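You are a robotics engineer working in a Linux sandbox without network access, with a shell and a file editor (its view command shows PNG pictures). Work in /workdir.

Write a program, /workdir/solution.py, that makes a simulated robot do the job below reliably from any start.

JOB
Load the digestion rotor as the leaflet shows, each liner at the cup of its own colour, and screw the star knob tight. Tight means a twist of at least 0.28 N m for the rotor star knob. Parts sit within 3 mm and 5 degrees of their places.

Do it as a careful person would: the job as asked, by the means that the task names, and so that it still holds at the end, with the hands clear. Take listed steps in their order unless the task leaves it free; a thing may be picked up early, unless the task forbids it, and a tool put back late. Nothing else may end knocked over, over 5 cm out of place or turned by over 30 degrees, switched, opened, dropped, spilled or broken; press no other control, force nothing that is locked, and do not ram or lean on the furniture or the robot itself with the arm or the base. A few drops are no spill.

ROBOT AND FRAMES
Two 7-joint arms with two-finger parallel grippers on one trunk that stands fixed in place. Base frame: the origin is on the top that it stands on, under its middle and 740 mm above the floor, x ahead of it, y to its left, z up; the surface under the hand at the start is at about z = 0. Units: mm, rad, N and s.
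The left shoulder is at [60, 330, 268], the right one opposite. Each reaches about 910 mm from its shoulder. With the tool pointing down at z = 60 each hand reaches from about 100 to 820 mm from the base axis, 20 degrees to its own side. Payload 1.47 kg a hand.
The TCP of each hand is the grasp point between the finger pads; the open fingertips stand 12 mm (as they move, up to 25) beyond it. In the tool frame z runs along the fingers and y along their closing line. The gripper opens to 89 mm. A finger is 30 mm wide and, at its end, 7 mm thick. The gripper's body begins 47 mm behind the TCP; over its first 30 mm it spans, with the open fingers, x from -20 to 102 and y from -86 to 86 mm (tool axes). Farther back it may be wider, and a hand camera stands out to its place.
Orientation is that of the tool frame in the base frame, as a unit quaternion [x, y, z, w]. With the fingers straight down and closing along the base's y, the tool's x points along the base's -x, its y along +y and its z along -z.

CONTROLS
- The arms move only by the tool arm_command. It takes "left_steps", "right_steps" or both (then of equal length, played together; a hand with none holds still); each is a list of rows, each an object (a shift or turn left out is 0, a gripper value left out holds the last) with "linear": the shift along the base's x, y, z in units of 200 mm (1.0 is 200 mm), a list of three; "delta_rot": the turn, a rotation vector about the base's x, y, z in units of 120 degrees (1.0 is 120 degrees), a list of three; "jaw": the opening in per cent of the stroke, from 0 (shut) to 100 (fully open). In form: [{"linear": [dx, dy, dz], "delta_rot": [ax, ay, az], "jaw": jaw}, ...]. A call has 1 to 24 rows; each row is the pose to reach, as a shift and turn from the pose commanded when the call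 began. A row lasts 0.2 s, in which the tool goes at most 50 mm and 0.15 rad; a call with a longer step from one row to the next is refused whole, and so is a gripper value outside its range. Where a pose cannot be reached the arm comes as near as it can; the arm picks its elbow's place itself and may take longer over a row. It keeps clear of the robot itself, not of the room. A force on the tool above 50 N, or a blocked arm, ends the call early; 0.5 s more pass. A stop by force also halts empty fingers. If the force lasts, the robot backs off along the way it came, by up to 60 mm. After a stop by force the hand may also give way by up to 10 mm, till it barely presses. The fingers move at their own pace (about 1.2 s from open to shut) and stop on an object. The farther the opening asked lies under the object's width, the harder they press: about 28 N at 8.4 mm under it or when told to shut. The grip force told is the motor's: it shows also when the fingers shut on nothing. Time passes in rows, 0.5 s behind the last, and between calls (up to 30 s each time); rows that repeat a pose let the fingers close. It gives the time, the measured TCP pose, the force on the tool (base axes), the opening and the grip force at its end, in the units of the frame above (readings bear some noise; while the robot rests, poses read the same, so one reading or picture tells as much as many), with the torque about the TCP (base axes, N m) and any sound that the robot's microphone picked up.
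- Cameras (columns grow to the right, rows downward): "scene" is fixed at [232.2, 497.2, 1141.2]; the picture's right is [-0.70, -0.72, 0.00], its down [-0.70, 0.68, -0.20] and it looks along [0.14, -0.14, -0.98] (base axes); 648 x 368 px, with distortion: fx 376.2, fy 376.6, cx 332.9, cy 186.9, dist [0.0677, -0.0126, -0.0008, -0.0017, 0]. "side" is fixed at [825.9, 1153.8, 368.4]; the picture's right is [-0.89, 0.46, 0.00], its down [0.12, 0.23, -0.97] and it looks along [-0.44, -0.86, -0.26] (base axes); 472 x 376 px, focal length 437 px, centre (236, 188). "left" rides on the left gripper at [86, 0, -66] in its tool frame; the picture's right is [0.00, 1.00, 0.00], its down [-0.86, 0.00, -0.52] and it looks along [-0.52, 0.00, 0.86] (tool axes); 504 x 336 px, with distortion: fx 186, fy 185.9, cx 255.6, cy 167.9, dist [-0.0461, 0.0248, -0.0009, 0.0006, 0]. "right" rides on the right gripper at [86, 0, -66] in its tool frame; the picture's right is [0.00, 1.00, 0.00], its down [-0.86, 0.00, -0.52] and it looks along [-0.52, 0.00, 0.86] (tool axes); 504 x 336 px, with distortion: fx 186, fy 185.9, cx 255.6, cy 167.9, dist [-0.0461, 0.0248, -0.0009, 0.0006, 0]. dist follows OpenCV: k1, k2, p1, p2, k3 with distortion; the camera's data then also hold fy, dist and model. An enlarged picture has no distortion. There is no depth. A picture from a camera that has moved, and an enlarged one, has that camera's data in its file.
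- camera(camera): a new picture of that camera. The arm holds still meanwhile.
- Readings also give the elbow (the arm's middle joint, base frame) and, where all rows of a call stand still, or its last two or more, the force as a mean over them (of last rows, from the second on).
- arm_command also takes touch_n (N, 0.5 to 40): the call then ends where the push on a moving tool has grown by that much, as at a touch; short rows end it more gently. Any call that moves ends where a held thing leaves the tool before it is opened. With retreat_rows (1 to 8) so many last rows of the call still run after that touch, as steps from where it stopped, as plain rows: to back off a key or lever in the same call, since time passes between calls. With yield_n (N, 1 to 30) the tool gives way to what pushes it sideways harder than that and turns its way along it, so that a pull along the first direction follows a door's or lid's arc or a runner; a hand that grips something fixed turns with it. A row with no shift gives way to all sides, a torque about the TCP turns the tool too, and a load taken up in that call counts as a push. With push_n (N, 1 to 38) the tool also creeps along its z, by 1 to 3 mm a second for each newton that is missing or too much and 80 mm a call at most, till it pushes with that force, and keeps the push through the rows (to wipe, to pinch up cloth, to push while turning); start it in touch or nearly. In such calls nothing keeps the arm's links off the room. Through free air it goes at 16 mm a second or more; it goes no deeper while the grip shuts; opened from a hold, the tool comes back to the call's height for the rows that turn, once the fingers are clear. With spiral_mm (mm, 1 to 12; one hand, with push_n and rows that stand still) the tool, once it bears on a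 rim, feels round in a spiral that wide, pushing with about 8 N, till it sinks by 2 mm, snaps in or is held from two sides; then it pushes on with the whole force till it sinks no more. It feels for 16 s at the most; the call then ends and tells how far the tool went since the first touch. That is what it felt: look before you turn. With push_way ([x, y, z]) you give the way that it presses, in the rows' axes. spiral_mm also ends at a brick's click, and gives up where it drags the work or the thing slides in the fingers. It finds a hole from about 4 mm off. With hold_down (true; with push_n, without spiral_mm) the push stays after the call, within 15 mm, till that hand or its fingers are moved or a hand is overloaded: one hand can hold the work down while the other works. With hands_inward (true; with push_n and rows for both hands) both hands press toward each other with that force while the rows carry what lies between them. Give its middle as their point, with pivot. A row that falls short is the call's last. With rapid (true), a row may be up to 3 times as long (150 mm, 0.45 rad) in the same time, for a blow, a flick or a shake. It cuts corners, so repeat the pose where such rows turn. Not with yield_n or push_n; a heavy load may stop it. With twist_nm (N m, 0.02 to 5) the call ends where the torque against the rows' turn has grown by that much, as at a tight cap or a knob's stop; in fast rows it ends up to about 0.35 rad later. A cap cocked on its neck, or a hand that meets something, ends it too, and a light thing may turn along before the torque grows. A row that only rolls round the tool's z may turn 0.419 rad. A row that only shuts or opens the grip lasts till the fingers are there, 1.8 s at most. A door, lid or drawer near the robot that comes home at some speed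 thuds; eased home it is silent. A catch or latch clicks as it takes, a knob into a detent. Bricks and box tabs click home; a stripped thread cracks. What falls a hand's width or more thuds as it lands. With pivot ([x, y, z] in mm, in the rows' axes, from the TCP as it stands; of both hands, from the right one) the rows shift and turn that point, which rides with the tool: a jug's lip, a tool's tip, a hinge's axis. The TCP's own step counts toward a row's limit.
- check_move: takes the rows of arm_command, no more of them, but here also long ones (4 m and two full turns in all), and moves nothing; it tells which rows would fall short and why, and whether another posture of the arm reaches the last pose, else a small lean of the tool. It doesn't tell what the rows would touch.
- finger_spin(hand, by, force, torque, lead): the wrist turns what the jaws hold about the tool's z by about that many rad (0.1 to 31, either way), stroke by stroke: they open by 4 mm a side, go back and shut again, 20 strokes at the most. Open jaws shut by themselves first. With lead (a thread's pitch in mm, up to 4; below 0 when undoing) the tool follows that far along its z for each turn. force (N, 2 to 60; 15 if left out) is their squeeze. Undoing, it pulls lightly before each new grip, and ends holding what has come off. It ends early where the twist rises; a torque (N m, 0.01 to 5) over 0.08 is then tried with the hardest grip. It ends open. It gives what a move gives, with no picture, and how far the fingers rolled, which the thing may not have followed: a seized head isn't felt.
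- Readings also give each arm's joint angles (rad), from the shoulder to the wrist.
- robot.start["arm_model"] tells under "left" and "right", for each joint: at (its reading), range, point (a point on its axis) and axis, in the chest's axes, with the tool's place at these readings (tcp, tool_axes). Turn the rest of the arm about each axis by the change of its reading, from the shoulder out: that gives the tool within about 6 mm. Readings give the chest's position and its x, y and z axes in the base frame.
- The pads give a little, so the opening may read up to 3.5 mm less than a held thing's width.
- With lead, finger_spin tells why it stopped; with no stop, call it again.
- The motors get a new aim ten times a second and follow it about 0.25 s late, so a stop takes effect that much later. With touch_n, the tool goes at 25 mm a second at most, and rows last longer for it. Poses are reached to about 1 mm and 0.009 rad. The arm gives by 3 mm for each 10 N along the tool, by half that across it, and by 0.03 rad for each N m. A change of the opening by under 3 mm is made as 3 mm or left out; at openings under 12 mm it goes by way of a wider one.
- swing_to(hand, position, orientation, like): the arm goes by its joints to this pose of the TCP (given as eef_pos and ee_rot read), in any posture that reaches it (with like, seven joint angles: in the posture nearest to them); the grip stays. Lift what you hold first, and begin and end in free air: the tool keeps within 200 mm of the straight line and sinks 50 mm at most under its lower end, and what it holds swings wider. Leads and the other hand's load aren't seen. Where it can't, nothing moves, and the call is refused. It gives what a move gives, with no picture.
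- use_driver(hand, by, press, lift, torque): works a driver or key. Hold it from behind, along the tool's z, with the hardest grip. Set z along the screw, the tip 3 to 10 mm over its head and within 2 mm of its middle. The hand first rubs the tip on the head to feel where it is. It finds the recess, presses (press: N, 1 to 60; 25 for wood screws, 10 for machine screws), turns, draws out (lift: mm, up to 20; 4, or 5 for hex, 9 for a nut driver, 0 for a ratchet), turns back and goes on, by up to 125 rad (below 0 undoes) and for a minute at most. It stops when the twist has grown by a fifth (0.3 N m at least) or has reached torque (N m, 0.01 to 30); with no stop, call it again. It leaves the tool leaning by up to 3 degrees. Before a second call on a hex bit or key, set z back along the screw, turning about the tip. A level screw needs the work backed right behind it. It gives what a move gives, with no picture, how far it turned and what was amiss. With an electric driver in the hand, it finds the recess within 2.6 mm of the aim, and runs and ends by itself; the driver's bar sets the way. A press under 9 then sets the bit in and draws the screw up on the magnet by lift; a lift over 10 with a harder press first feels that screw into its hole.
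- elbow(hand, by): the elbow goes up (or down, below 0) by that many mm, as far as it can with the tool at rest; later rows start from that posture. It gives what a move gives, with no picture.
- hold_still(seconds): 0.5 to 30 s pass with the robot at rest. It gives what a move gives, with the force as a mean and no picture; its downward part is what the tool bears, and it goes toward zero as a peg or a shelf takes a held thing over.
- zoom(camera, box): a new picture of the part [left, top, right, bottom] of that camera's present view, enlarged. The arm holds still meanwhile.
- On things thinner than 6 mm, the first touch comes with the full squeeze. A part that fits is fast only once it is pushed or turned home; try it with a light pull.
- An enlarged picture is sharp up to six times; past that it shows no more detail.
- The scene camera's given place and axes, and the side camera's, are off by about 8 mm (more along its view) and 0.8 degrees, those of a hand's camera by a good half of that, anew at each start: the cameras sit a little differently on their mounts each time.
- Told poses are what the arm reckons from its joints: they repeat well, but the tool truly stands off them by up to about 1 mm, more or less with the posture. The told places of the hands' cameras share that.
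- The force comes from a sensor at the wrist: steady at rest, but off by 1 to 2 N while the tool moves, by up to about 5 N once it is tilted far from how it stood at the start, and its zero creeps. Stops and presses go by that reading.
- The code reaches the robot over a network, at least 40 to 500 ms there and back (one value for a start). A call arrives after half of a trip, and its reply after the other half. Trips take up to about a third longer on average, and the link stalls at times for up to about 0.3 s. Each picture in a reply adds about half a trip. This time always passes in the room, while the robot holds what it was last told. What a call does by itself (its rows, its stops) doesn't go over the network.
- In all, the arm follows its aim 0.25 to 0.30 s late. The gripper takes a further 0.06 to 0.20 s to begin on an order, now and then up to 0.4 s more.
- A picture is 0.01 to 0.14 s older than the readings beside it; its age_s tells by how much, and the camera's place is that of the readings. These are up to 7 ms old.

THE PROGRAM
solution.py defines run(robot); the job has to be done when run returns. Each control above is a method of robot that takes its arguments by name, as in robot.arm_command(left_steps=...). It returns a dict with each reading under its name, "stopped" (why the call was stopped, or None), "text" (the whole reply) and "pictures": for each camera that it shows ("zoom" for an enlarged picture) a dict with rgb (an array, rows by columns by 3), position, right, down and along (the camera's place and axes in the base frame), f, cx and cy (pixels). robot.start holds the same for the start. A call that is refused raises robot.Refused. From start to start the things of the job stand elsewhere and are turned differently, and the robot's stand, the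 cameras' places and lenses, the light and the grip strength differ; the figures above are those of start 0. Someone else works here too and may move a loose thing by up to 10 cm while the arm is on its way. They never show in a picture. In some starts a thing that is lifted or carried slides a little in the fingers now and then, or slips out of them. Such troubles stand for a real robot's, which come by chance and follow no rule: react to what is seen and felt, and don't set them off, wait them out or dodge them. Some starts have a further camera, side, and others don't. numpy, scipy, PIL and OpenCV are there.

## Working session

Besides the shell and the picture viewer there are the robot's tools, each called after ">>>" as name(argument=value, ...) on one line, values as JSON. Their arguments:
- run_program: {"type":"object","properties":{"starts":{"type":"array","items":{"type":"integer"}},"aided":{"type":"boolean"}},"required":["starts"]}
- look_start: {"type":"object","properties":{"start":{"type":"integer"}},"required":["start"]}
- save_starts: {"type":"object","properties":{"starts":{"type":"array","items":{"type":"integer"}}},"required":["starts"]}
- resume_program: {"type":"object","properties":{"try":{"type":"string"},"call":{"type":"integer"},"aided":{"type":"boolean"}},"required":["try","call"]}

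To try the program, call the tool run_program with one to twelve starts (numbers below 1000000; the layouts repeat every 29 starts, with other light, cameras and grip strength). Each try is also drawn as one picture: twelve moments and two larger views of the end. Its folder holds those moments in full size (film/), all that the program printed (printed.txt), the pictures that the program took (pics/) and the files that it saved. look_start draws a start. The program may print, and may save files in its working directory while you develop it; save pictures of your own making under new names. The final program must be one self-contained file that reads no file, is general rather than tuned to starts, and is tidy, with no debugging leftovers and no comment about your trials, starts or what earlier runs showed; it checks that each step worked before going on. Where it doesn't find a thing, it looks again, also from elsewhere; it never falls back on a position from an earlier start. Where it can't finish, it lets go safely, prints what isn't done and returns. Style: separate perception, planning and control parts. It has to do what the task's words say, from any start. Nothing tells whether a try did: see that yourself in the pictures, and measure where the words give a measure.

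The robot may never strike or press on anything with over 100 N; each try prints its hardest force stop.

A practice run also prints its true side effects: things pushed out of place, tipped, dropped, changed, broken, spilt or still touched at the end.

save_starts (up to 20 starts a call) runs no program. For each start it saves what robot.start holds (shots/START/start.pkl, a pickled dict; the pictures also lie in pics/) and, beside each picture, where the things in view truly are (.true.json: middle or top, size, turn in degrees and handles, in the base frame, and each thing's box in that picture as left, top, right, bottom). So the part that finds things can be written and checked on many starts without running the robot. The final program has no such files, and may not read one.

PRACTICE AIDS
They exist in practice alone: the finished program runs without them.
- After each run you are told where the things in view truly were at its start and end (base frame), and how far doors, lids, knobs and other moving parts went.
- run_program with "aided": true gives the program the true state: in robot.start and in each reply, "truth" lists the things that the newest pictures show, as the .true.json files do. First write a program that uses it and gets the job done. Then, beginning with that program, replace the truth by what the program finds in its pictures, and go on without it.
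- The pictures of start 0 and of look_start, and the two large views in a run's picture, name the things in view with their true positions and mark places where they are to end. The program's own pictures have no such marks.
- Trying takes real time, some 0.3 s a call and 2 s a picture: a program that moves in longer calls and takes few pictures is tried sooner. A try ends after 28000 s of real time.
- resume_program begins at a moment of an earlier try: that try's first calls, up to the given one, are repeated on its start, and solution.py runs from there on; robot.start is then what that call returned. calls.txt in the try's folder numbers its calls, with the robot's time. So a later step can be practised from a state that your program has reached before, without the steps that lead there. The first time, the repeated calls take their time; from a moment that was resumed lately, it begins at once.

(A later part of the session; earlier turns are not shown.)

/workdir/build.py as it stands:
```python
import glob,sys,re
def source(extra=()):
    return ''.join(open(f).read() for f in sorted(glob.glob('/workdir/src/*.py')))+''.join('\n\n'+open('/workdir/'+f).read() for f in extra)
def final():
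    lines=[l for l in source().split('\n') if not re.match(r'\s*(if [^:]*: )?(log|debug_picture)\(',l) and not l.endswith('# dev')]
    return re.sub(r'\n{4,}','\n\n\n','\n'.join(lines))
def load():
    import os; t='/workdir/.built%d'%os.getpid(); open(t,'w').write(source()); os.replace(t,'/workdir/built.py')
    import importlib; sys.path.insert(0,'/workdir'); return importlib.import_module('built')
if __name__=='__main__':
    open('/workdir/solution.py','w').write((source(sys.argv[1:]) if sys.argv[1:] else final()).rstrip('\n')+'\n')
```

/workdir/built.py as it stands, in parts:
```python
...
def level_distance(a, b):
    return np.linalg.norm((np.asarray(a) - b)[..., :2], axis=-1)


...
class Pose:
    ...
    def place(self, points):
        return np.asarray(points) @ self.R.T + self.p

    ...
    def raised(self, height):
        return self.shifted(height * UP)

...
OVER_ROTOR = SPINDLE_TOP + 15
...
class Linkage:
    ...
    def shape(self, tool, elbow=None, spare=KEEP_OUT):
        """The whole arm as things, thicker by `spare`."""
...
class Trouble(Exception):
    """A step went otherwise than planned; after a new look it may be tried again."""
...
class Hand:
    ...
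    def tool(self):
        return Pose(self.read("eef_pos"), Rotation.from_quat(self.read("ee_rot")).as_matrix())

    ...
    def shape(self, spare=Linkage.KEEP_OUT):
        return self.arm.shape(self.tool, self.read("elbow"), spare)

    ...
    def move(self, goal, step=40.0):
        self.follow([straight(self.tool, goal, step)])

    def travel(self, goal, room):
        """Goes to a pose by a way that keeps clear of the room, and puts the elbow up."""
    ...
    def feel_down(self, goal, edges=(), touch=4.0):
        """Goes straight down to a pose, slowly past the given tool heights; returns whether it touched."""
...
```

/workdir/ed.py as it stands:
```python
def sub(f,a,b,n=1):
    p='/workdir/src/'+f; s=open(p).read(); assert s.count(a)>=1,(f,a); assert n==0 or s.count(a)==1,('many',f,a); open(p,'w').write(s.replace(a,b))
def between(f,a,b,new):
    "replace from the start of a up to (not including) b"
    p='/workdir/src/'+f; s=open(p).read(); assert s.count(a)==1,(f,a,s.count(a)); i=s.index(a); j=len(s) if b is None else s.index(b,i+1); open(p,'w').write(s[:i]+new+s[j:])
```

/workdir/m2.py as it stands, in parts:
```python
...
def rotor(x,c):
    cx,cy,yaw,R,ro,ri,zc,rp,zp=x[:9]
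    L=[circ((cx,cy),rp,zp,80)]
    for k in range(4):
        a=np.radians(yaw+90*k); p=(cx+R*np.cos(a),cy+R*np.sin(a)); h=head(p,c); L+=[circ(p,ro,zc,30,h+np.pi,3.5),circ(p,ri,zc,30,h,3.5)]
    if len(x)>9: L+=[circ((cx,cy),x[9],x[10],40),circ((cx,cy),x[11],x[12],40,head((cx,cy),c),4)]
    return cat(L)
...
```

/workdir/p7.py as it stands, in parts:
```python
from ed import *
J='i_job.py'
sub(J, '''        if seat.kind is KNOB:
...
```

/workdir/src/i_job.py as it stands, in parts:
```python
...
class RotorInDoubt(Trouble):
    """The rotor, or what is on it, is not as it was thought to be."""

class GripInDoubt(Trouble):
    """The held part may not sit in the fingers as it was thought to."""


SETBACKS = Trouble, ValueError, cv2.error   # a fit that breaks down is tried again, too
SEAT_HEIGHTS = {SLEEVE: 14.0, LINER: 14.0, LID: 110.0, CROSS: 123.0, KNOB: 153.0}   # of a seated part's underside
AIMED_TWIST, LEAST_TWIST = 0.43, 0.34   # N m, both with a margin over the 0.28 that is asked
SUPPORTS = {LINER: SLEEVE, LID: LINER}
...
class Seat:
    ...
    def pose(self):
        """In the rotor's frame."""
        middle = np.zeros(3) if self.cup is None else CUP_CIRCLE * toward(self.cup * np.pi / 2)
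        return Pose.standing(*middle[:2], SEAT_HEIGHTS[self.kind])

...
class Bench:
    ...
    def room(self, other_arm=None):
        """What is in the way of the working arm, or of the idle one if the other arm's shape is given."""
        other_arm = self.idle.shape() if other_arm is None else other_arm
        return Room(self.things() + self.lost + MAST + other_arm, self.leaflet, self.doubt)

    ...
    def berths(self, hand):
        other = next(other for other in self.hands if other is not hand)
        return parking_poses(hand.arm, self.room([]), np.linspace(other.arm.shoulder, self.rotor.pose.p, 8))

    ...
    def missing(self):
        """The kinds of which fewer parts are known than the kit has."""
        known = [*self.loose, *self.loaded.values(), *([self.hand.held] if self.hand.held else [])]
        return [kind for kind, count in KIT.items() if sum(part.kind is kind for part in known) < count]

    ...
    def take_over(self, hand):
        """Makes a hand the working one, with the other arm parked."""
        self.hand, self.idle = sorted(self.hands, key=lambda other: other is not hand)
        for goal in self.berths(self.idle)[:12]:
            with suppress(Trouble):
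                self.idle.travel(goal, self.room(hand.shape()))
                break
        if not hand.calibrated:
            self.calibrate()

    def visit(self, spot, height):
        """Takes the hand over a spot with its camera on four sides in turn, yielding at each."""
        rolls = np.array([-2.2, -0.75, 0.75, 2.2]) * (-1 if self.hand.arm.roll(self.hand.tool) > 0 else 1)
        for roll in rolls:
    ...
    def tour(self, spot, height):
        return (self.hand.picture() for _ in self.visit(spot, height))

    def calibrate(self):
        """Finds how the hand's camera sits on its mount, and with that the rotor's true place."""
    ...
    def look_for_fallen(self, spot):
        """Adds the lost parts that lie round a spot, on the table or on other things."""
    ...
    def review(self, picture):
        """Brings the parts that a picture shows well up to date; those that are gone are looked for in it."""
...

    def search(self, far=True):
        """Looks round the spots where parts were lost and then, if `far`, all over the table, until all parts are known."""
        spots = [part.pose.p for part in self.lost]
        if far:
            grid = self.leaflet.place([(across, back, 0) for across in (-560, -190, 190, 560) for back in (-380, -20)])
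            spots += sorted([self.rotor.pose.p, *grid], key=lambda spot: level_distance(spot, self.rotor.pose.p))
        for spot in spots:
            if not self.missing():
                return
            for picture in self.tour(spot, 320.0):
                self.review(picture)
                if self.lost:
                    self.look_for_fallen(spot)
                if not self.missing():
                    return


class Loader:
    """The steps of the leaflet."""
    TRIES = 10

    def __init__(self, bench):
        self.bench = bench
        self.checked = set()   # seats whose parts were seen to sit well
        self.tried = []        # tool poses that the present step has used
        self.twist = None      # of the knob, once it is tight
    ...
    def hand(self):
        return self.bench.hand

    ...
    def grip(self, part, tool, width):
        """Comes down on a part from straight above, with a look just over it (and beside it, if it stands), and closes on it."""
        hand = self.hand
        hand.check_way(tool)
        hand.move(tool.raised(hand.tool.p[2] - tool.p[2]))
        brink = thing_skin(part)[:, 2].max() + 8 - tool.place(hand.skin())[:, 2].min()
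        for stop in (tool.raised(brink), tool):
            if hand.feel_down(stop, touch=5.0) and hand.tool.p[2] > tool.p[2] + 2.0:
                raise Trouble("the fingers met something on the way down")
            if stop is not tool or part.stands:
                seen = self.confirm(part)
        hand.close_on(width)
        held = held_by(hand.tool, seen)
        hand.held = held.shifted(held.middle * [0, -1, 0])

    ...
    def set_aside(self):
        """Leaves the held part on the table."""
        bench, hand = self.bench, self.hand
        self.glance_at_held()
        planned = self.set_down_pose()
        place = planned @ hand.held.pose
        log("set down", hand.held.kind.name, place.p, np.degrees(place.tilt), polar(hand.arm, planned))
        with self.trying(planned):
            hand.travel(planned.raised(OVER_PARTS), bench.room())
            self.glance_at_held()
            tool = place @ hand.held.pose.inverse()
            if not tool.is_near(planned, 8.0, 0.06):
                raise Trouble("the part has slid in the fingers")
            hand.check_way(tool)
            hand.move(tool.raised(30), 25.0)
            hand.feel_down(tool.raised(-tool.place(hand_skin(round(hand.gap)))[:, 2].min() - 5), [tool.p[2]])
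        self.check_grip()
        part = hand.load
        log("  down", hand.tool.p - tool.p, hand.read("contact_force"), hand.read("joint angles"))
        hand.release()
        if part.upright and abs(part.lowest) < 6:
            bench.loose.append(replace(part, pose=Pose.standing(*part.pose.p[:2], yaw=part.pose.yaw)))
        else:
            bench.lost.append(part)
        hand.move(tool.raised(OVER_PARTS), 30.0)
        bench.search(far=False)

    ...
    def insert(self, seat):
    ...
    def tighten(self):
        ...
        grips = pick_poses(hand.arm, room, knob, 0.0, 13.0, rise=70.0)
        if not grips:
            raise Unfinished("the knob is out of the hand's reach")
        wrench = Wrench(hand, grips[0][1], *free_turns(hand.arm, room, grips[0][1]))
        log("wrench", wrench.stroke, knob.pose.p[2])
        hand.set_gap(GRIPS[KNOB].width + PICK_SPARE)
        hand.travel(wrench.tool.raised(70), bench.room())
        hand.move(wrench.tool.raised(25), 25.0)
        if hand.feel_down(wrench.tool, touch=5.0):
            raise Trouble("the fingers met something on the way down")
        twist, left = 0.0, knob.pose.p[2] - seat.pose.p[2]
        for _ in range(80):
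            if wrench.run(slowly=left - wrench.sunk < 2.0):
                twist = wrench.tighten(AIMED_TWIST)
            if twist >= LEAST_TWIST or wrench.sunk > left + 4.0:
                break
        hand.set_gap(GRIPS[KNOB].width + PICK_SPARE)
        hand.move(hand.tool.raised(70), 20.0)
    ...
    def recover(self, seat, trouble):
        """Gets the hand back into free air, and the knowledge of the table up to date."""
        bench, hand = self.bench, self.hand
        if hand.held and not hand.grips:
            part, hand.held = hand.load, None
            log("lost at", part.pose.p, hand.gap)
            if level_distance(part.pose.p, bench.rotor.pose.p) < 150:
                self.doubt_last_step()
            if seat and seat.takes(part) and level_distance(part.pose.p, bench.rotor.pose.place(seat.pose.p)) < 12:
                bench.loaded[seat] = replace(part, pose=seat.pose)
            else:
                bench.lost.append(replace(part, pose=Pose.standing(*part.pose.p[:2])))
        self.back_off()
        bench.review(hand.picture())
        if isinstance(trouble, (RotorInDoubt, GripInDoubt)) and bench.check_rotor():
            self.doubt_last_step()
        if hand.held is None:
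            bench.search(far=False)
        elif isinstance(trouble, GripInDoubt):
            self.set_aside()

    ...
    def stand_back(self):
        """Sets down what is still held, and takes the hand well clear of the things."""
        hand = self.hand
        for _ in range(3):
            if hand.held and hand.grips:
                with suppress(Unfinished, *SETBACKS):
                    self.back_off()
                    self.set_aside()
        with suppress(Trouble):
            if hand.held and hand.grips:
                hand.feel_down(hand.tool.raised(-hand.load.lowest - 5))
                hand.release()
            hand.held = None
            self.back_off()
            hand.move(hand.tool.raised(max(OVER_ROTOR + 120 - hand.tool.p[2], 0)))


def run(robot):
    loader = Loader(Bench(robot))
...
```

```bash
cd /workdir && cat src/e_planning.py
```

```text
# ======================================================================================
# Planning
# ======================================================================================

DOWN = np.diag([1.0, -1.0, -1.0])   # the tool with its fingers straight down and its camera toward +x
FULL_GAP = 88.8
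OVER_PARTS = 122.0                  # a height that clears every part standing on the table
OVER_ROTOR = SPINDLE_TOP + 15
MOST_ROLL = 2.4                     # of the wrist, either way from having the camera outward
PICK_SPARE, RELEASE_SPARE = 14.0, 9.0   # by how much the fingers open wider than a part
KNOB_STEP = KNOB.period / 2             # grips this far apart each have one pad on a lobe and one across two
LEANS = (0, 10, -10, 20, -20, 30, -30, 40)  # degrees
ANY_TURN, QUARTER_TURNS = np.arange(36) * np.pi / 18, np.arange(4) * np.pi / 2
MOST_LEAN = np.radians(77)


@dataclass(frozen=True)
class Grip:
    """Where a kind of part is gripped: from above when it stands, across its body when it has fallen."""
    width: float
    depths: tuple     # of the fingertips under the part's top: a deep, secure one, then any that needs less room
    girth: float      # the width of its body
    stations: tuple   # heights in the part at which its body may be gripped, the best first


GRIPS = {SLEEVE: Grip(40.0, (44.0, 18.0), 40.0, (42, 56, 28, 70, 14, 80, 4)),
         LINER: Grip(32.0, (42.0, 17.0), 32.0, (66, 82, 52, 96, 36, 20, 6)),
         LID: Grip(18.0, (13.0,), 36.0, (10.5,)),
         CROSS: Grip(48.0, (18.0,), 48.0, (23,)),
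         KNOB: Grip(42.0, (17.0,), 42.0, (12,))}


# ---- The shapes of the robot and the room ---------------------------------------------

def tool_turn(yaw, lean=0.0):
    """The tool with its camera toward `yaw` and its fingertips leaning away from the camera."""
    return turn(yaw) @ DOWN @ spin([0.0, -lean, 0.0])


def fingertip(gap):
    """How far the fingertips stand beyond the TCP."""
    return np.sqrt(59 ** 2 - (gap / 2 - 7.5) ** 2) - 34


def box_skin(step, *ranges):
    """Points on the faces of a box."""
    axes = [np.linspace(low, high, max(int(np.ceil((high - low) / step)), 1) + 1) for low, high in ranges]
    points = np.array(list(itertools.product(*axes)))
    return points[np.any(np.isclose(points[..., None], np.array(ranges)), axis=(1, 2))]


@lru_cache
def hand_skin(gap):
    """Points on the hand and its camera, in the tool frame."""
    tip, inner = fingertip(gap), gap / 2
    link_y, link_z = 52 + 0.39 * gap, -39 - 0.31 * gap
    finger = np.vstack([box_skin(11, (-16, 16), (inner, inner + 7), (tip - 9, tip)),
                        box_skin(11, (-16, 16), (inner, inner + 14), (tip - 40, tip - 9)),
                        *(box_skin(16, (-16, 16), (y - 8, y), (z - 20, z))
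                          for y, z in np.linspace((inner + 17, tip - 42), (link_y, link_z), 4))])
    return np.vstack([finger, finger * [1, -1, 1],
                      box_skin(14, (-27, 27), (-51, 51), (-70, -47)), box_skin(19, (-37, 37), (-51, 51), (-155, -70)),
                      box_skin(12, (-55, -37), (-17, 17), (-120, -84)), box_skin(14, (75, 108), (-14, 14), (-100, -64)),
                      box_skin(14, (50, 75), (-14, 14), (-125, -90))])


def fingers(tool, gap):
    """The fingers as a thing that hides others from the hand's camera."""
    tip = fingertip(gap)
    pads = [(x, side * (gap / 2 + 6), 7.0, tip - 40, tip + 1) for x in (-11, 0, 11) for side in (-1, 1)]
    links = [(x, side * (gap / 2 + y), 14.0, -70, tip - z) for x in (-6, 6) for side in (-1, 1) for y, z in ((13, 30), (30, 50))]
    return Thing(Kind("fingers", tuple(pads + links)), tool)


def rod(start, end, radius):
    axis = np.asarray(end, float) - start
    length = np.linalg.norm(axis)
    return Thing(Kind("rod", ((0, 0, radius, -0.6 * radius, length + 0.6 * radius),)),
                 Pose(np.asarray(start, float), turn_between(UP, axis / length)))


MAST = [Thing(Kind("mast", ((0, 0, 47.0, 0, 87.0),) + tuple((x, y, 18.0, 85.0, 106.0) for x in range(-105, 57, 20)
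                                                            for y in (-12, 12))), Pose.standing(0, 0)),
        rod((-5, 0, 105), (-190, 0, 815), 19.0)]


@dataclass
class Room:
    """What is in an arm's way: things, the leaflet (known to within `doubt`) and the walls behind and beside it."""
    things: list
    leaflet: Pose
    doubt: float = 0.0

    def without(self, *things):
        return replace(self, things=[thing for thing in self.things if thing not in things])

    def cleared(self, spot, *kinds):
        """The room without the things of these kinds that stand at a spot."""
        return self.without(*(thing for thing in self.things if thing.kind in kinds and level_distance(thing.pose.p, spot) < 10))

    def behind_leaflet(self, points):
        """The distance of points from the leaflet and the walls."""
        across, back, up = np.moveaxis((points - self.leaflet.p) @ self.leaflet.R, -1, 0)
        stand = np.maximum(np.maximum(np.abs(across) - LEAFLET_WIDTH / 2, up - LEAFLET_LENGTH * np.cos(LEAFLET_LEAN)),
                           up * np.sin(LEAFLET_LEAN) - back * np.cos(LEAFLET_LEAN))
        return np.min([stand, WALL_BEHIND_LEAFLET - back, WALL_LEFT_OF_LEAFLET + across], axis=0) - self.doubt

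    def distance(self, points, horizon=120.0):
        """The distance of points from the nearest obstacle, exact up to `horizon`."""
        distance = self.behind_leaflet(points)
        for thing in self.things:
            centre, radius = thing.ball
            near = ((points - centre) ** 2).sum(-1) < (radius + horizon) ** 2
            distance[near] = np.minimum(distance[near], distance_to(thing, points[near]))
        return distance

    def in_front(self, points, eye):
        """Whether points can be seen from `eye` past the leaflet."""
        return self.behind_leaflet(np.linspace(points, eye, 16)).min(0) > -self.doubt

    def could_stand(self, spots):
        """Whether a part's middle could be over these spots of the table."""
        return self.distance(spots * [1, 1, 0] + 6 * UP, 30.0) > 8


class Linkage:
    """An arm in the posture that keeps its elbow up, in the upright plane through its wrist."""
    FOREARM_KINK = 0.222
    WRIST_SPAN = 144.0, 636.0   # least and greatest distance from the shoulder
    COLUMN_RADIUS = 67.0        # the robot keeps its hand out of this
    KEEP_OUT = 62.0             # and its two arms this far apart

    def __init__(self, model, chest):
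        joints, tool = chest.place(model["point"]), chest.place(model["tcp"])
        self.shoulder = joints[1]
        self.upper, self.fore = np.linalg.norm(joints[3] - joints[1]), np.linalg.norm(joints[5] - joints[3])
        self.back = (tool - joints[5]) @ chest.R @ model["tool_axes"][2]
        self.aside = np.sqrt(np.sum((tool - joints[5]) ** 2) - self.back ** 2)
        self.sense = np.sign(model["axis"][0][2])

    def posture(self, p, R):
        """For tool poses: the arm's bends (shoulder, elbow, wrist, behind the tool), and its slack in mm."""
        along = R[..., 2]
        hub = p - self.back * along
        forearm = toward(heading(hub - self.shoulder))
        for _ in range(3):
            outward = unit(forearm - along * (forearm * along).sum(-1, keepdims=True))
            wrist = hub - self.aside * outward
            ray = wrist - self.shoulder
            span, radius, level = np.linalg.norm(ray, axis=-1), level_distance(ray, 0), toward(heading(ray))
            cosine = (self.upper ** 2 + span ** 2 - self.fore ** 2) / (2 * self.upper * span)
            rise = (np.arctan2(ray[..., 2], radius) + np.arccos(np.clip(cosine, -1, 1)))[..., None]
            elbow = self.shoulder + self.upper * (level * np.cos(rise) + UP * np.sin(rise))
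            drop = np.arcsin(unit(wrist - elbow)[..., 2:]) - self.FOREARM_KINK
            forearm = level * np.cos(drop) + UP * np.sin(drop)
        bend = -(along * (UP * np.cos(drop) - level * np.sin(drop))).sum(-1)
        roll = np.arccos(np.clip((R[..., 0] * outward).sum(-1), -1, 1))
        slack = np.min([span - self.WRIST_SPAN[0], self.WRIST_SPAN[1] - span,
                        level_distance(hub, self.shoulder) - self.aside - 45,
                        200 * (bend - 0.25), 200 * (MOST_ROLL - roll), 200 * (2.9 - np.abs(heading(ray)))], axis=0)
        return np.stack([np.broadcast_to(self.shoulder, p.shape), elbow, wrist, hub], axis=-2), slack

    def roll(self, tool):
        return wrap(heading(tool.R[:, 0]) - heading(tool.p - self.shoulder))

    def shape(self, tool, elbow=None, spare=KEEP_OUT):
        """The whole arm as things, thicker by `spare`."""
        shoulder, planned, wrist, hub = self.posture(tool.p, tool.R)[0]
        elbow = planned if elbow is None else elbow
        links = [(shoulder * [1, 1, 0] + 28 * UP, shoulder, 52.0), (shoulder, elbow, 65.0), (elbow, wrist, 65.0),
                 (wrist, hub, 55.0), (hub, tool.p, 55.0), (*tool.place([[0, -60, -60], [0, 60, -60]]), 45.0),
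                 (*tool.place([[0, 0, -95], [85, 0, -85]]), 38.0)]
        return [rod(start, end, radius + spare) for start, end, radius in links]

    def margins(self, room, tools, skin):
        """For each tool pose, how far the arm and `skin` keep from the room and (but for the fingertips) the table; and its slack."""
        p, R = np.array([tool.p for tool in tools]), np.array([tool.R for tool in tools])
        bends, slack = self.posture(p, R)
        links = np.concatenate([bends, (p - 155 * R[..., 2])[:, None]], axis=1)
        links = np.linspace(links[:, :-1], links[:, 1:], 8, axis=2)
        arm = (np.minimum(room.distance(links), links[..., 2]) - np.array([60, 58, 48, 45])[:, None]).min((1, 2))
        points = skin @ R.transpose(0, 2, 1) + p[:, None]
        column = np.hypot(level_distance(points, self.shoulder), np.maximum(points[..., 2] - self.shoulder[2], 0))
        hand = np.minimum(room.distance(points, 45.0), column - self.COLUMN_RADIUS).min(1)
        return np.min([arm, hand, points[:, skin[:, 2] < -25, 2].min(1)], axis=0), slack


# ---- Where to grip, and where to look from --------------------------------------------

def grip_pose(kind, yaw, lean, depth):
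    """The tool in a part's own frame, gripping it. A leaning pad takes the part near its lower corner."""
    R = tool_turn(yaw, lean)
    contact = np.array([18 * lean, 0.0, fingertip(GRIPS[kind].width)])
    corner_drop = (16 - 18 * abs(lean)) * np.sin(abs(lean))
    return Pose((kind.height - depth + corner_drop) * UP - R @ contact, R)


def best_descents(arm, room, tools, gap, rise, penalties=0.0):
    """Tool poses that the hand can come straight down to from `rise` above: (worth, pose), best first."""
    slack = np.min([arm.posture(np.array([tool.p + height * UP for tool in tools]), np.array([tool.R for tool in tools]))[1]
                    for height in np.linspace(0, rise, 4)], axis=0)
    ranked = []
    for tool, spare, penalty in zip(tools, slack, np.broadcast_to(penalties, len(tools))):
        if spare > 0:
            heights = np.linspace(0, rise, int(rise / 35) + 2)
            margin = arm.margins(room, [tool.raised(height) for height in heights], hand_skin(gap))[0].min()
            if margin > 1:
                worth = np.interp(margin, (1, 3.5, 5, 14), (-15, 0, 5, 14)) + np.interp(spare, (0, 6, 30), (-6, 0.6, 3))
                ranked.append((worth - 1.5 * abs(arm.roll(tool)) - penalty, tool))
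    return sorted(ranked, key=lambda item: -item[0])


def pick_poses(arm, room, part, lean, depth, rise=OVER_PARTS):
    grip = GRIPS[part.kind]
    yaws = KNOB_STEP * (np.arange(10) + 0.5) if part.kind is KNOB else np.arange(24) * np.pi / 12
    upright = Pose.standing(*part.pose.p, yaw=part.pose.yaw)
    tools = [upright @ grip_pose(part.kind, yaw, lean, depth) for yaw in yaws]
    return best_descents(arm, room.without(part), tools, grip.width + PICK_SPARE, rise)


def put_poses(arm, room, hold, gap, place, turns, rise, view=None):
    """Tool poses that set a held part (at `hold` in the tool frame) at `place`, the camera toward `view` if given."""
    tools = [place @ Pose.standing(0, 0, yaw=yaw) @ hold.inverse() for yaw in turns]
    askew = 0.0 if view is None else np.abs(wrap(np.array([tool.yaw for tool in tools]) - view))
    return best_descents(arm, room, tools, gap, rise, 6 * np.maximum(askew - 1.3, 0))


def held_by(tool, part):
    """A part in the frame of a tool that grips it."""
    return carried(tool.inverse(), [part])[0].facing(-UP)


def rests_of(held, gap):
    """Ways to leave a held part on the table at the origin, the most upright first: (the part's tilt, tool pose)."""
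    for tilt in np.radians((0, 90) if held.kind.long else range(0, 121, 12)):
        for side in (1, -1):
            part = Thing(held.kind, Pose(np.zeros(3), spin([0.0, side * tilt, 0.0]) @ turn(np.pi / 2 - heading(held.pose.R[1]))))
            tool = part.pose @ held.pose.inverse()
            skin = hand_skin(gap)
            lowest = min(part.lowest, (tool.place(skin)[:, 2] - np.where(skin[:, 2] < -25, 6.0, 1.0)).min())
            if -tool.R[2, 2] > np.cos(MOST_LEAN) and part.lowest - lowest < (0.1 if held.kind.long else 8.0):
                yield tilt, tool.raised(-lowest)
                break


def within_reach(arm, rest, spots):
    """Whether the arm can set a part down in this way at some of the spots."""
    turns = np.array([turn(yaw) for yaw in ANY_TURN[::2]])
    p = np.array(spots)[:, None] + turns @ rest.p
    R = np.broadcast_to(turns @ rest.R, p.shape + (3,))
    return (np.minimum(arm.posture(p, R)[1], arm.posture(p + OVER_PARTS * UP, R)[1]) > 5).sum() > 6


def body_grips(part):
    """Tool poses that grip a fallen part across its body with the closing line level, each with a penalty."""
    grip, axis = GRIPS[part.kind], part.pose.R[:, 2]
    yaws = heading(axis) + np.array([0, np.pi]) if np.sin(part.pose.tilt) > 0.1 else np.arange(12) * np.pi / 6
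    for yaw, lean, station, bite in itertools.product(yaws, np.radians(range(-60, 46, 15)), grip.stations, (13.5, 7.5)):
        contact, R = part.pose.place(station * UP), tool_turn(yaw, lean)
        drop = min(bite, contact[2] - 2.5)   # of the pads' lowest corner under the contact
        aside = (16 - 0.75 * drop) * np.clip(lean / 0.8, -1, 1)
        behind = (drop - (16 - abs(aside)) * np.sin(abs(lean))) / np.cos(lean)
        tool = Pose(contact - R @ [aside, 0.0, fingertip(grip.girth) - behind], R)
        yield tool, 4 * lean ** 2 + grip.stations.index(station) + 3 * (bite < 10)


def righting_poses(arm, room, part, spare, spots):
    """Grips on a fallen part as (worth, pose), best first. The more upright it can be left at the spots, the better."""
    girth, ranked = GRIPS[part.kind].girth, []
    tools, penalties = zip(*body_grips(part))
    for worth, tool in best_descents(arm, room.without(part), tools, girth + spare, OVER_PARTS, penalties):
        if distance_to(part, tool.place(hand_skin(girth + 6))).min() > 1.5:
            rests = (rest for rest in rests_of(held_by(tool, part), girth + RELEASE_SPARE) if within_reach(arm, rest[1], spots))
            ranked += [(worth - 25 * tilt - 6 * (1 + rest.R[2, 2]), tool) for tilt, rest in itertools.islice(rests, 1)]
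    return sorted(ranked, key=lambda item: -item[0])


def free_turns(arm, room, tool):
    """How far the hand on the knob can turn back and on, as whole numbers of steps (back first)."""
    limits = []
    for way in (1, -1):
        tools = [Pose(tool.p, turn(way * half * KNOB_STEP / 2) @ tool.R) for half in range(1, 17)]
        margin, slack = arm.margins(room, tools, hand_skin(GRIPS[KNOB].width + PICK_SPARE))
        limits.append(way * (int(np.argmin(np.append((margin > 6) & (slack > 0), False))) // 2))
    return limits


# ---- Ways through the air -------------------------------------------------------------

def polar(arm, tool):
    """A tool pose as heading, radius, height, roll and tilt (two numbers) about the arm's column."""
    angle, roll = heading(tool.p - arm.shoulder), arm.roll(tool)
    tilt = Rotation.from_matrix(turn(-angle - roll) @ tool.R @ DOWN).as_rotvec()
    return np.array([angle, level_distance(tool.p, arm.shoulder), tool.p[2], roll, *tilt])


def from_polar(arm, x):
    return Pose(arm.shoulder * [1, 1, 0] + x[1] * toward(x[0]) + x[2] * UP, turn(x[0] + x[3]) @ spin(x[4:]) @ DOWN)


def polar_leg(arm, start, end):
    """Tool poses a row apart from one polar pose to another."""
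    change = end - start
    length = np.linalg.norm([change[0] * max(start[1], end[1]), change[1], change[2]])
    angle = abs(change[0] + change[3]) + np.linalg.norm(change[4:])
    count = int(np.ceil(max(length / 40, angle / 0.135)))
    return [from_polar(arm, start + change * step / count) for step in range(1, count + 1)]


def detours(a, b):
    """Lists of stops that lead from one polar pose to another, the plainest first."""
    def by_way_of(radii, lift, slant=0.0):
        stops = [a + slant * (b - a), b + slant * (a - b)]
        for stop, radius in zip(stops, radii):
            stop[1:3] = radius, max(a[2], b[2]) + lift
        return [a, *stops, b]

    yield [a, b]
    for lift, bulge, slant in sorted(itertools.product((0, 40, 90, 160), (0, 70, -70, 150, -150), (0.0, 0.25)),
                                     key=lambda detour: detour[0] + abs(detour[1]) + 100 * detour[2]):
        yield by_way_of((a[1] + bulge, b[1] + bulge), lift, slant)
    for lift, radius in itertools.product((0, 70, 150), (min(a[1], b[1]), 350, 230)):
        yield by_way_of((radius, radius), lift)


def plan_way(arm, room, start, goal, skin, roll=None):
    """Legs of tool poses from start to goal that keep clear of the room, or None."""
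    a, b = polar(arm, start), polar(arm, goal)
    if roll is not None:
        a[3] = roll + wrap(a[3] - roll)
    margins, slacks = arm.margins(room, [start, goal], skin)
    best, best_cost = None, np.inf
    for stops in detours(a, b):
        legs = [leg for leg in (polar_leg(arm, *pair) for pair in zip(stops, stops[1:])) if leg]
        tools = [tool for leg in legs for tool in leg]
        if not tools:
            return []
        if arm.posture(np.array([tool.p for tool in tools]), np.array([tool.R for tool in tools]))[1].min() < min(*slacks, 0) - 5:
            continue
        margin = arm.margins(room, tools, skin)[0]
        gone = np.array([[np.linalg.norm(tool.p - end.p) for end in (start, goal)] for tool in tools])
        wanted = np.minimum((margins - 2 + 0.15 * gone).min(1), 22.0)
        cost = np.maximum(wanted - margin, 0).max()
        if cost < best_cost and margin.min() > min(*margins, 10.0) - 3:
            best, best_cost = legs, cost
        if best_cost == 0:
            break
    return best


def parking_poses(arm, room, work):
    """Poses for an idle arm that it can swing to from the last spot of the work, the farthest from them all first."""
    angles = np.radians(np.arange(-160, 161, 10))
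    home = np.abs(angles - heading(work[-1] - arm.shoulder)).argmin()
    found = []
    for radius, height in ((190, 550), (260, 470), (260, 550), (330, 470), (330, 550), (450, 420), (450, 500)):
        tools = [from_polar(arm, np.array([angle, radius, height, 0, 0, 0, 0])) for angle in angles]
        margin, slack = arm.margins(room, tools, hand_skin(FULL_GAP))
        free = (margin > 20) & (slack > 0)
        for i, tool in enumerate(tools):
            if free[min(i, home):max(i, home) + 1].all():
                bends = np.vstack([arm.posture(tool.p, tool.R)[0][1:], tool.place([100, 0, 0])])
                distances = level_distance(bends[:, None], work).min(1)
                apart = min(distances.min() + 0.2 * distances.mean(), 650)
                found.append((apart + 0.2 * height - 0.1 * radius - 2 * abs(angles[i] - angles[home]), tool))
    return [tool for _, tool in sorted(found, key=lambda item: -item[0])]


def viewing_pose(arm, room, spot, height, roll, skin):
    """A free pose with this roll, as nearly at `height` over the spot as may be; or None."""
    angle, radius = heading(spot - arm.shoulder), level_distance(spot, arm.shoulder)
    changes = sorted(itertools.product((0, 40, -40, 90, -90, -160, -240), (0, 50, 100)), key=lambda c: abs(c[0]) + c[1])
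    for outward, upward in changes:
        tool = from_polar(arm, np.array([angle, radius + outward, height + upward, roll, 0, 0, 0]))
        margin, slack = arm.margins(room, [tool], skin)
        if margin[0] > 20 and slack[0] > 0:
            return tool
    return None
```

```bash
cd /workdir && cp -r src src_bak6 && cat > /tmp/e.py <<'EOF'
import sys; sys.path.insert(0,'/workdir')
from ed import *
f='i_job.py'
sub(f,'''class GripInDoubt(Trouble):
    """The held part may not sit in the fingers as it was thought to."""
''','''class GripInDoubt(Trouble):
    """The held part may not sit in the fingers as it was thought to."""


class TableInDoubt(Trouble):
    """The hand has met something where nothing was thought to be."""
''')
sub(f,'''        self.hand, self.idle = sorted(self.hands, key=lambda other: other is not hand)
        for goal in self.berths(self.idle)[:12]:
            with suppress(Trouble):
                self.idle.travel(goal, self.room(hand.shape()))
                break
        if not hand.calibrated:
            self.calibrate()
''','''        self.hand, self.idle = sorted(self.hands, key=lambda other: other is not hand)
        self.park(self.idle, self.room(hand.shape()))
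        if not hand.calibrated:
            self.calibrate()

    def park(self, hand, room):
        for goal in self.berths(hand)[:12]:
            with suppress(Trouble):
                hand.travel(goal, room)
                return
''')
between(f,'    def search(self, far=True):','class Loader:','''    def look_round(self, spot, all_sides=False):
        """Looks at a spot from one side after another, until all parts are known or, if asked, from all sides."""
        for picture in self.tour(spot, 320.0):
            self.review(picture)
            if self.lost:
                self.look_for_fallen(spot)
            if not (all_sides or self.missing()):
                return

    def search(self, far=True):
        """Looks round the spots where parts were lost and then, if `far`, all over the table, until all parts are known."""
        spots = [part.pose.p for part in self.lost]
        if far:
            grid = self.leaflet.place([(across, back, 0) for across in (-560, -190, 190, 560) for back in (-380, -20)])
            spots += sorted([self.rotor.pose.p, *grid], key=lambda spot: level_distance(spot, self.rotor.pose.p))
        for spot in spots:
            if self.missing():
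                self.look_round(spot)


''')
sub(f,'''            if hand.feel_down(stop, touch=5.0) and hand.tool.p[2] > tool.p[2] + 2.0:
                raise Trouble("the fingers met something on the way down")''','''            if hand.feel_down(stop, touch=5.0) and hand.tool.p[2] > tool.p[2] + 2.0:
                raise TableInDoubt("the hand met something on the way down")''')
sub(f,'''        if hand.feel_down(wrench.tool, touch=5.0):
            raise Trouble("the fingers met something on the way down")''','''        if hand.feel_down(wrench.tool, touch=5.0):
            raise RotorInDoubt("the hand met something on the way down")''')
sub(f,'''        bench, hand = self.bench, self.hand
        if hand.held and not hand.grips:
            part, hand.held = hand.load, None
''','''        bench, hand = self.bench, self.hand
        dropped = hand.held and not hand.grips
        if dropped:
            part, hand.held = hand.load, None
''')
sub(f,'''        if hand.held is None:
            bench.search(far=False)
        elif isinstance(trouble, GripInDoubt):''','''        if isinstance(trouble, TableInDoubt) or dropped and bench.lost:
            bench.look_round(spot, all_sides=True)
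        elif hand.held is None:
            bench.search(far=False)
        elif isinstance(trouble, GripInDoubt):''')
sub(f,'''        dropped = hand.held and not hand.grips
''','''        spot, dropped = hand.tool.p, hand.held and not hand.grips
''')
sub(f,'''            hand.move(hand.tool.raised(max(OVER_ROTOR + 120 - hand.tool.p[2], 0)))
''','''            hand.move(hand.tool.raised(max(OVER_ROTOR + 120 - hand.tool.p[2], 0)))
        if self.bench.rotor is not None:
            self.bench.park(hand, self.bench.room())
''')
EOF
python3 /tmp/e.py && python3 build.py dev_log.py && cat dev_drop.py && cat dev_log.py && cat lg.sh
```

```text
# development only: lets parts go in mid-air, to practise the recovery
_D = {"left": None, "rng": None, "count": 0}
_P, _MOST = dict(sleeve=0.12, liner=0.15, lid=0.35, cross=0.45, knob=0.55), 5
_pick, _play = Loader.pick, Hand.play
def pick(self, plan):
    if _D["rng"] is None: _D["rng"] = np.random.default_rng(int(abs(self.bench.robot.start["left_eef_pos"][0] * 100 + self.bench.rotor.pose.p[0].round())))
    _D["left"] = _D["rng"].uniform(40, 620) if _D["rng"].random() < _P[plan.part.kind.name] and _D["count"] < _MOST else None
    _pick(self, plan)
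def play(self, tools, **options):
    if self.held is None or _D["left"] is None or options: return _play(self, tools, **options)
    gone = np.cumsum(np.linalg.norm(np.diff([self.tool.p] + [t.p for t in tools], axis=0), axis=1))
    if gone[-1] < _D["left"]:
        _D["left"] -= gone[-1]
        return _play(self, tools)
    k = int(np.searchsorted(gone, _D["left"])); _D["left"] = None; _D["count"] += 1
    if k > 6: _play(self, tools[:k - 4]); tools, k = tools[k - 4:], 4
    rows = self.rows(tools[:k + 3])
    for row in rows[max(k - 1, 0):]: row["jaw"] = min(100.0, 100 * (self.width + 14) / FULL_GAP)
    self.call("arm_command", **{self.side + "_steps": rows})
    print("INDUCED DROP of", self.held.kind.name, self.load.pose.p.round())
    self.set_gap(self.width - 10)
    return "the held thing left the tool"
Loader.pick, Hand.play = pick, play
np.set_printoptions(precision=2, suppress=True, linewidth=200)
_N = [0]; _T = [None]
_LOG = []
def _fmt(a):
    if isinstance(a, (float, np.floating)): return "%.2f" % a
    if isinstance(a, (list, tuple)): return "[" + " ".join(map(_fmt, a)) + "]"
    return str(a)
def log(*args):
    with open("log.txt", "a") as f: f.write(" ".join(map(_fmt, args)) + "\n")
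def debug_picture(pic, ts, others, name):
    im = cv2.resize(np.ascontiguousarray(pic.rgb[..., ::-1]), None, fx=1.5, fy=1.5)
    for t in ts:
        P, _ = outline(pic, t, others)
        for u in (pic.project(t.pose.place(P)) + .5) * 1.5 - .5:
            cv2.circle(im, (int(u[0] * 8), int(u[1] * 8)), 5, (255, 0, 255), -1, cv2.LINE_AA, 3)
    _N[0] += 1
    cv2.imwrite("d%03d_%s.jpg" % (_N[0], name), im)
    log("   pic", _N[0])
_run = run
def run(robot):
    import pickle, time, builtins
    count = [0]
    class Spy:
        Refused = robot.Refused
        start = robot.start
        def __getattr__(self, name):
            def call(**k):
                count[0] += 1
                r = getattr(robot, name)(**k); _T[0] = r.get("truth")
                if r.get("stopped") or name in ("finger_spin", "elbow"): log("    [call %d %s] %s" % (count[0], name, r.get("stopped")), r["text"][:300].replace("\n", " | ") if name == "finger_spin" else "")
                return r
            return call
    global log, print
    _log = log
    def log(*a): _log("%3d" % count[0], *a)
    def print(*a): builtins.print(*a); log("PRINT", *a)
    t0 = time.time(); c0 = time.process_time()
    try: _run(Spy())
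    finally: builtins.print("real %.0f s, cpu %.0f s, calls %d" % (time.time() - t0, time.process_time() - c0, count[0]))
_find_held = find_held
def find_held(picture, part, tool, others):
    import pickle
    seen = _find_held(picture, part, tool, others)
    P = lambda pose: (pose.p, pose.R)
    pickle.dump(dict(pic={k: v for k, v in picture.__dict__.items() if k not in ("_maps", "told")}, told=P(picture.told), kind=part.kind.name, guess=P(part.pose), seen=P(seen.pose),
                     tool=P(tool), gap=2 * (others[0].kind.solids[1][1] - 6) + 4, truth=_T[0]), open("h%03d.pkl" % (_N[0] + 1), "wb"))
    return seen
#!/bin/bash
# the unusual lines of a try's log
grep -v -E "TRACE $|pic [0-9]|turned|measure |  off|coloured|confirm [a-z]+ 0\.[6-9]|sight rotor|elbow|asked|fallen\?|gripped|parts \[|seated| put |down (True|False)|choice .* True|tight|wrench|found .* 0.00 0\.[0-5]" $1/log.txt | awk '!($2=="found" && $1<70)' | awk '!($2=="held" && $3>0.6)' | grep -v -E "pick [a-z]+ [A-Za-z]+ \[.* -?0\.  \] moved" | cut -c1-${2:-160}
```

```bash
cd /workdir && cat > /tmp/e.py <<'EOF'
import sys; sys.path.insert(0,'/workdir')
from ed import *
f='i_job.py'
sub(f,'''            bench.look_round(spot, all_sides=True)
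        elif hand.held is None:''','''            bench.look_round(spot, all_sides=True)
        if hand.held is None:''')
EOF
python3 /tmp/e.py && python3 build.py dev_log.py && python3 -m py_compile solution.py && grep -c INDUCED solution.py
```

```text
0
```

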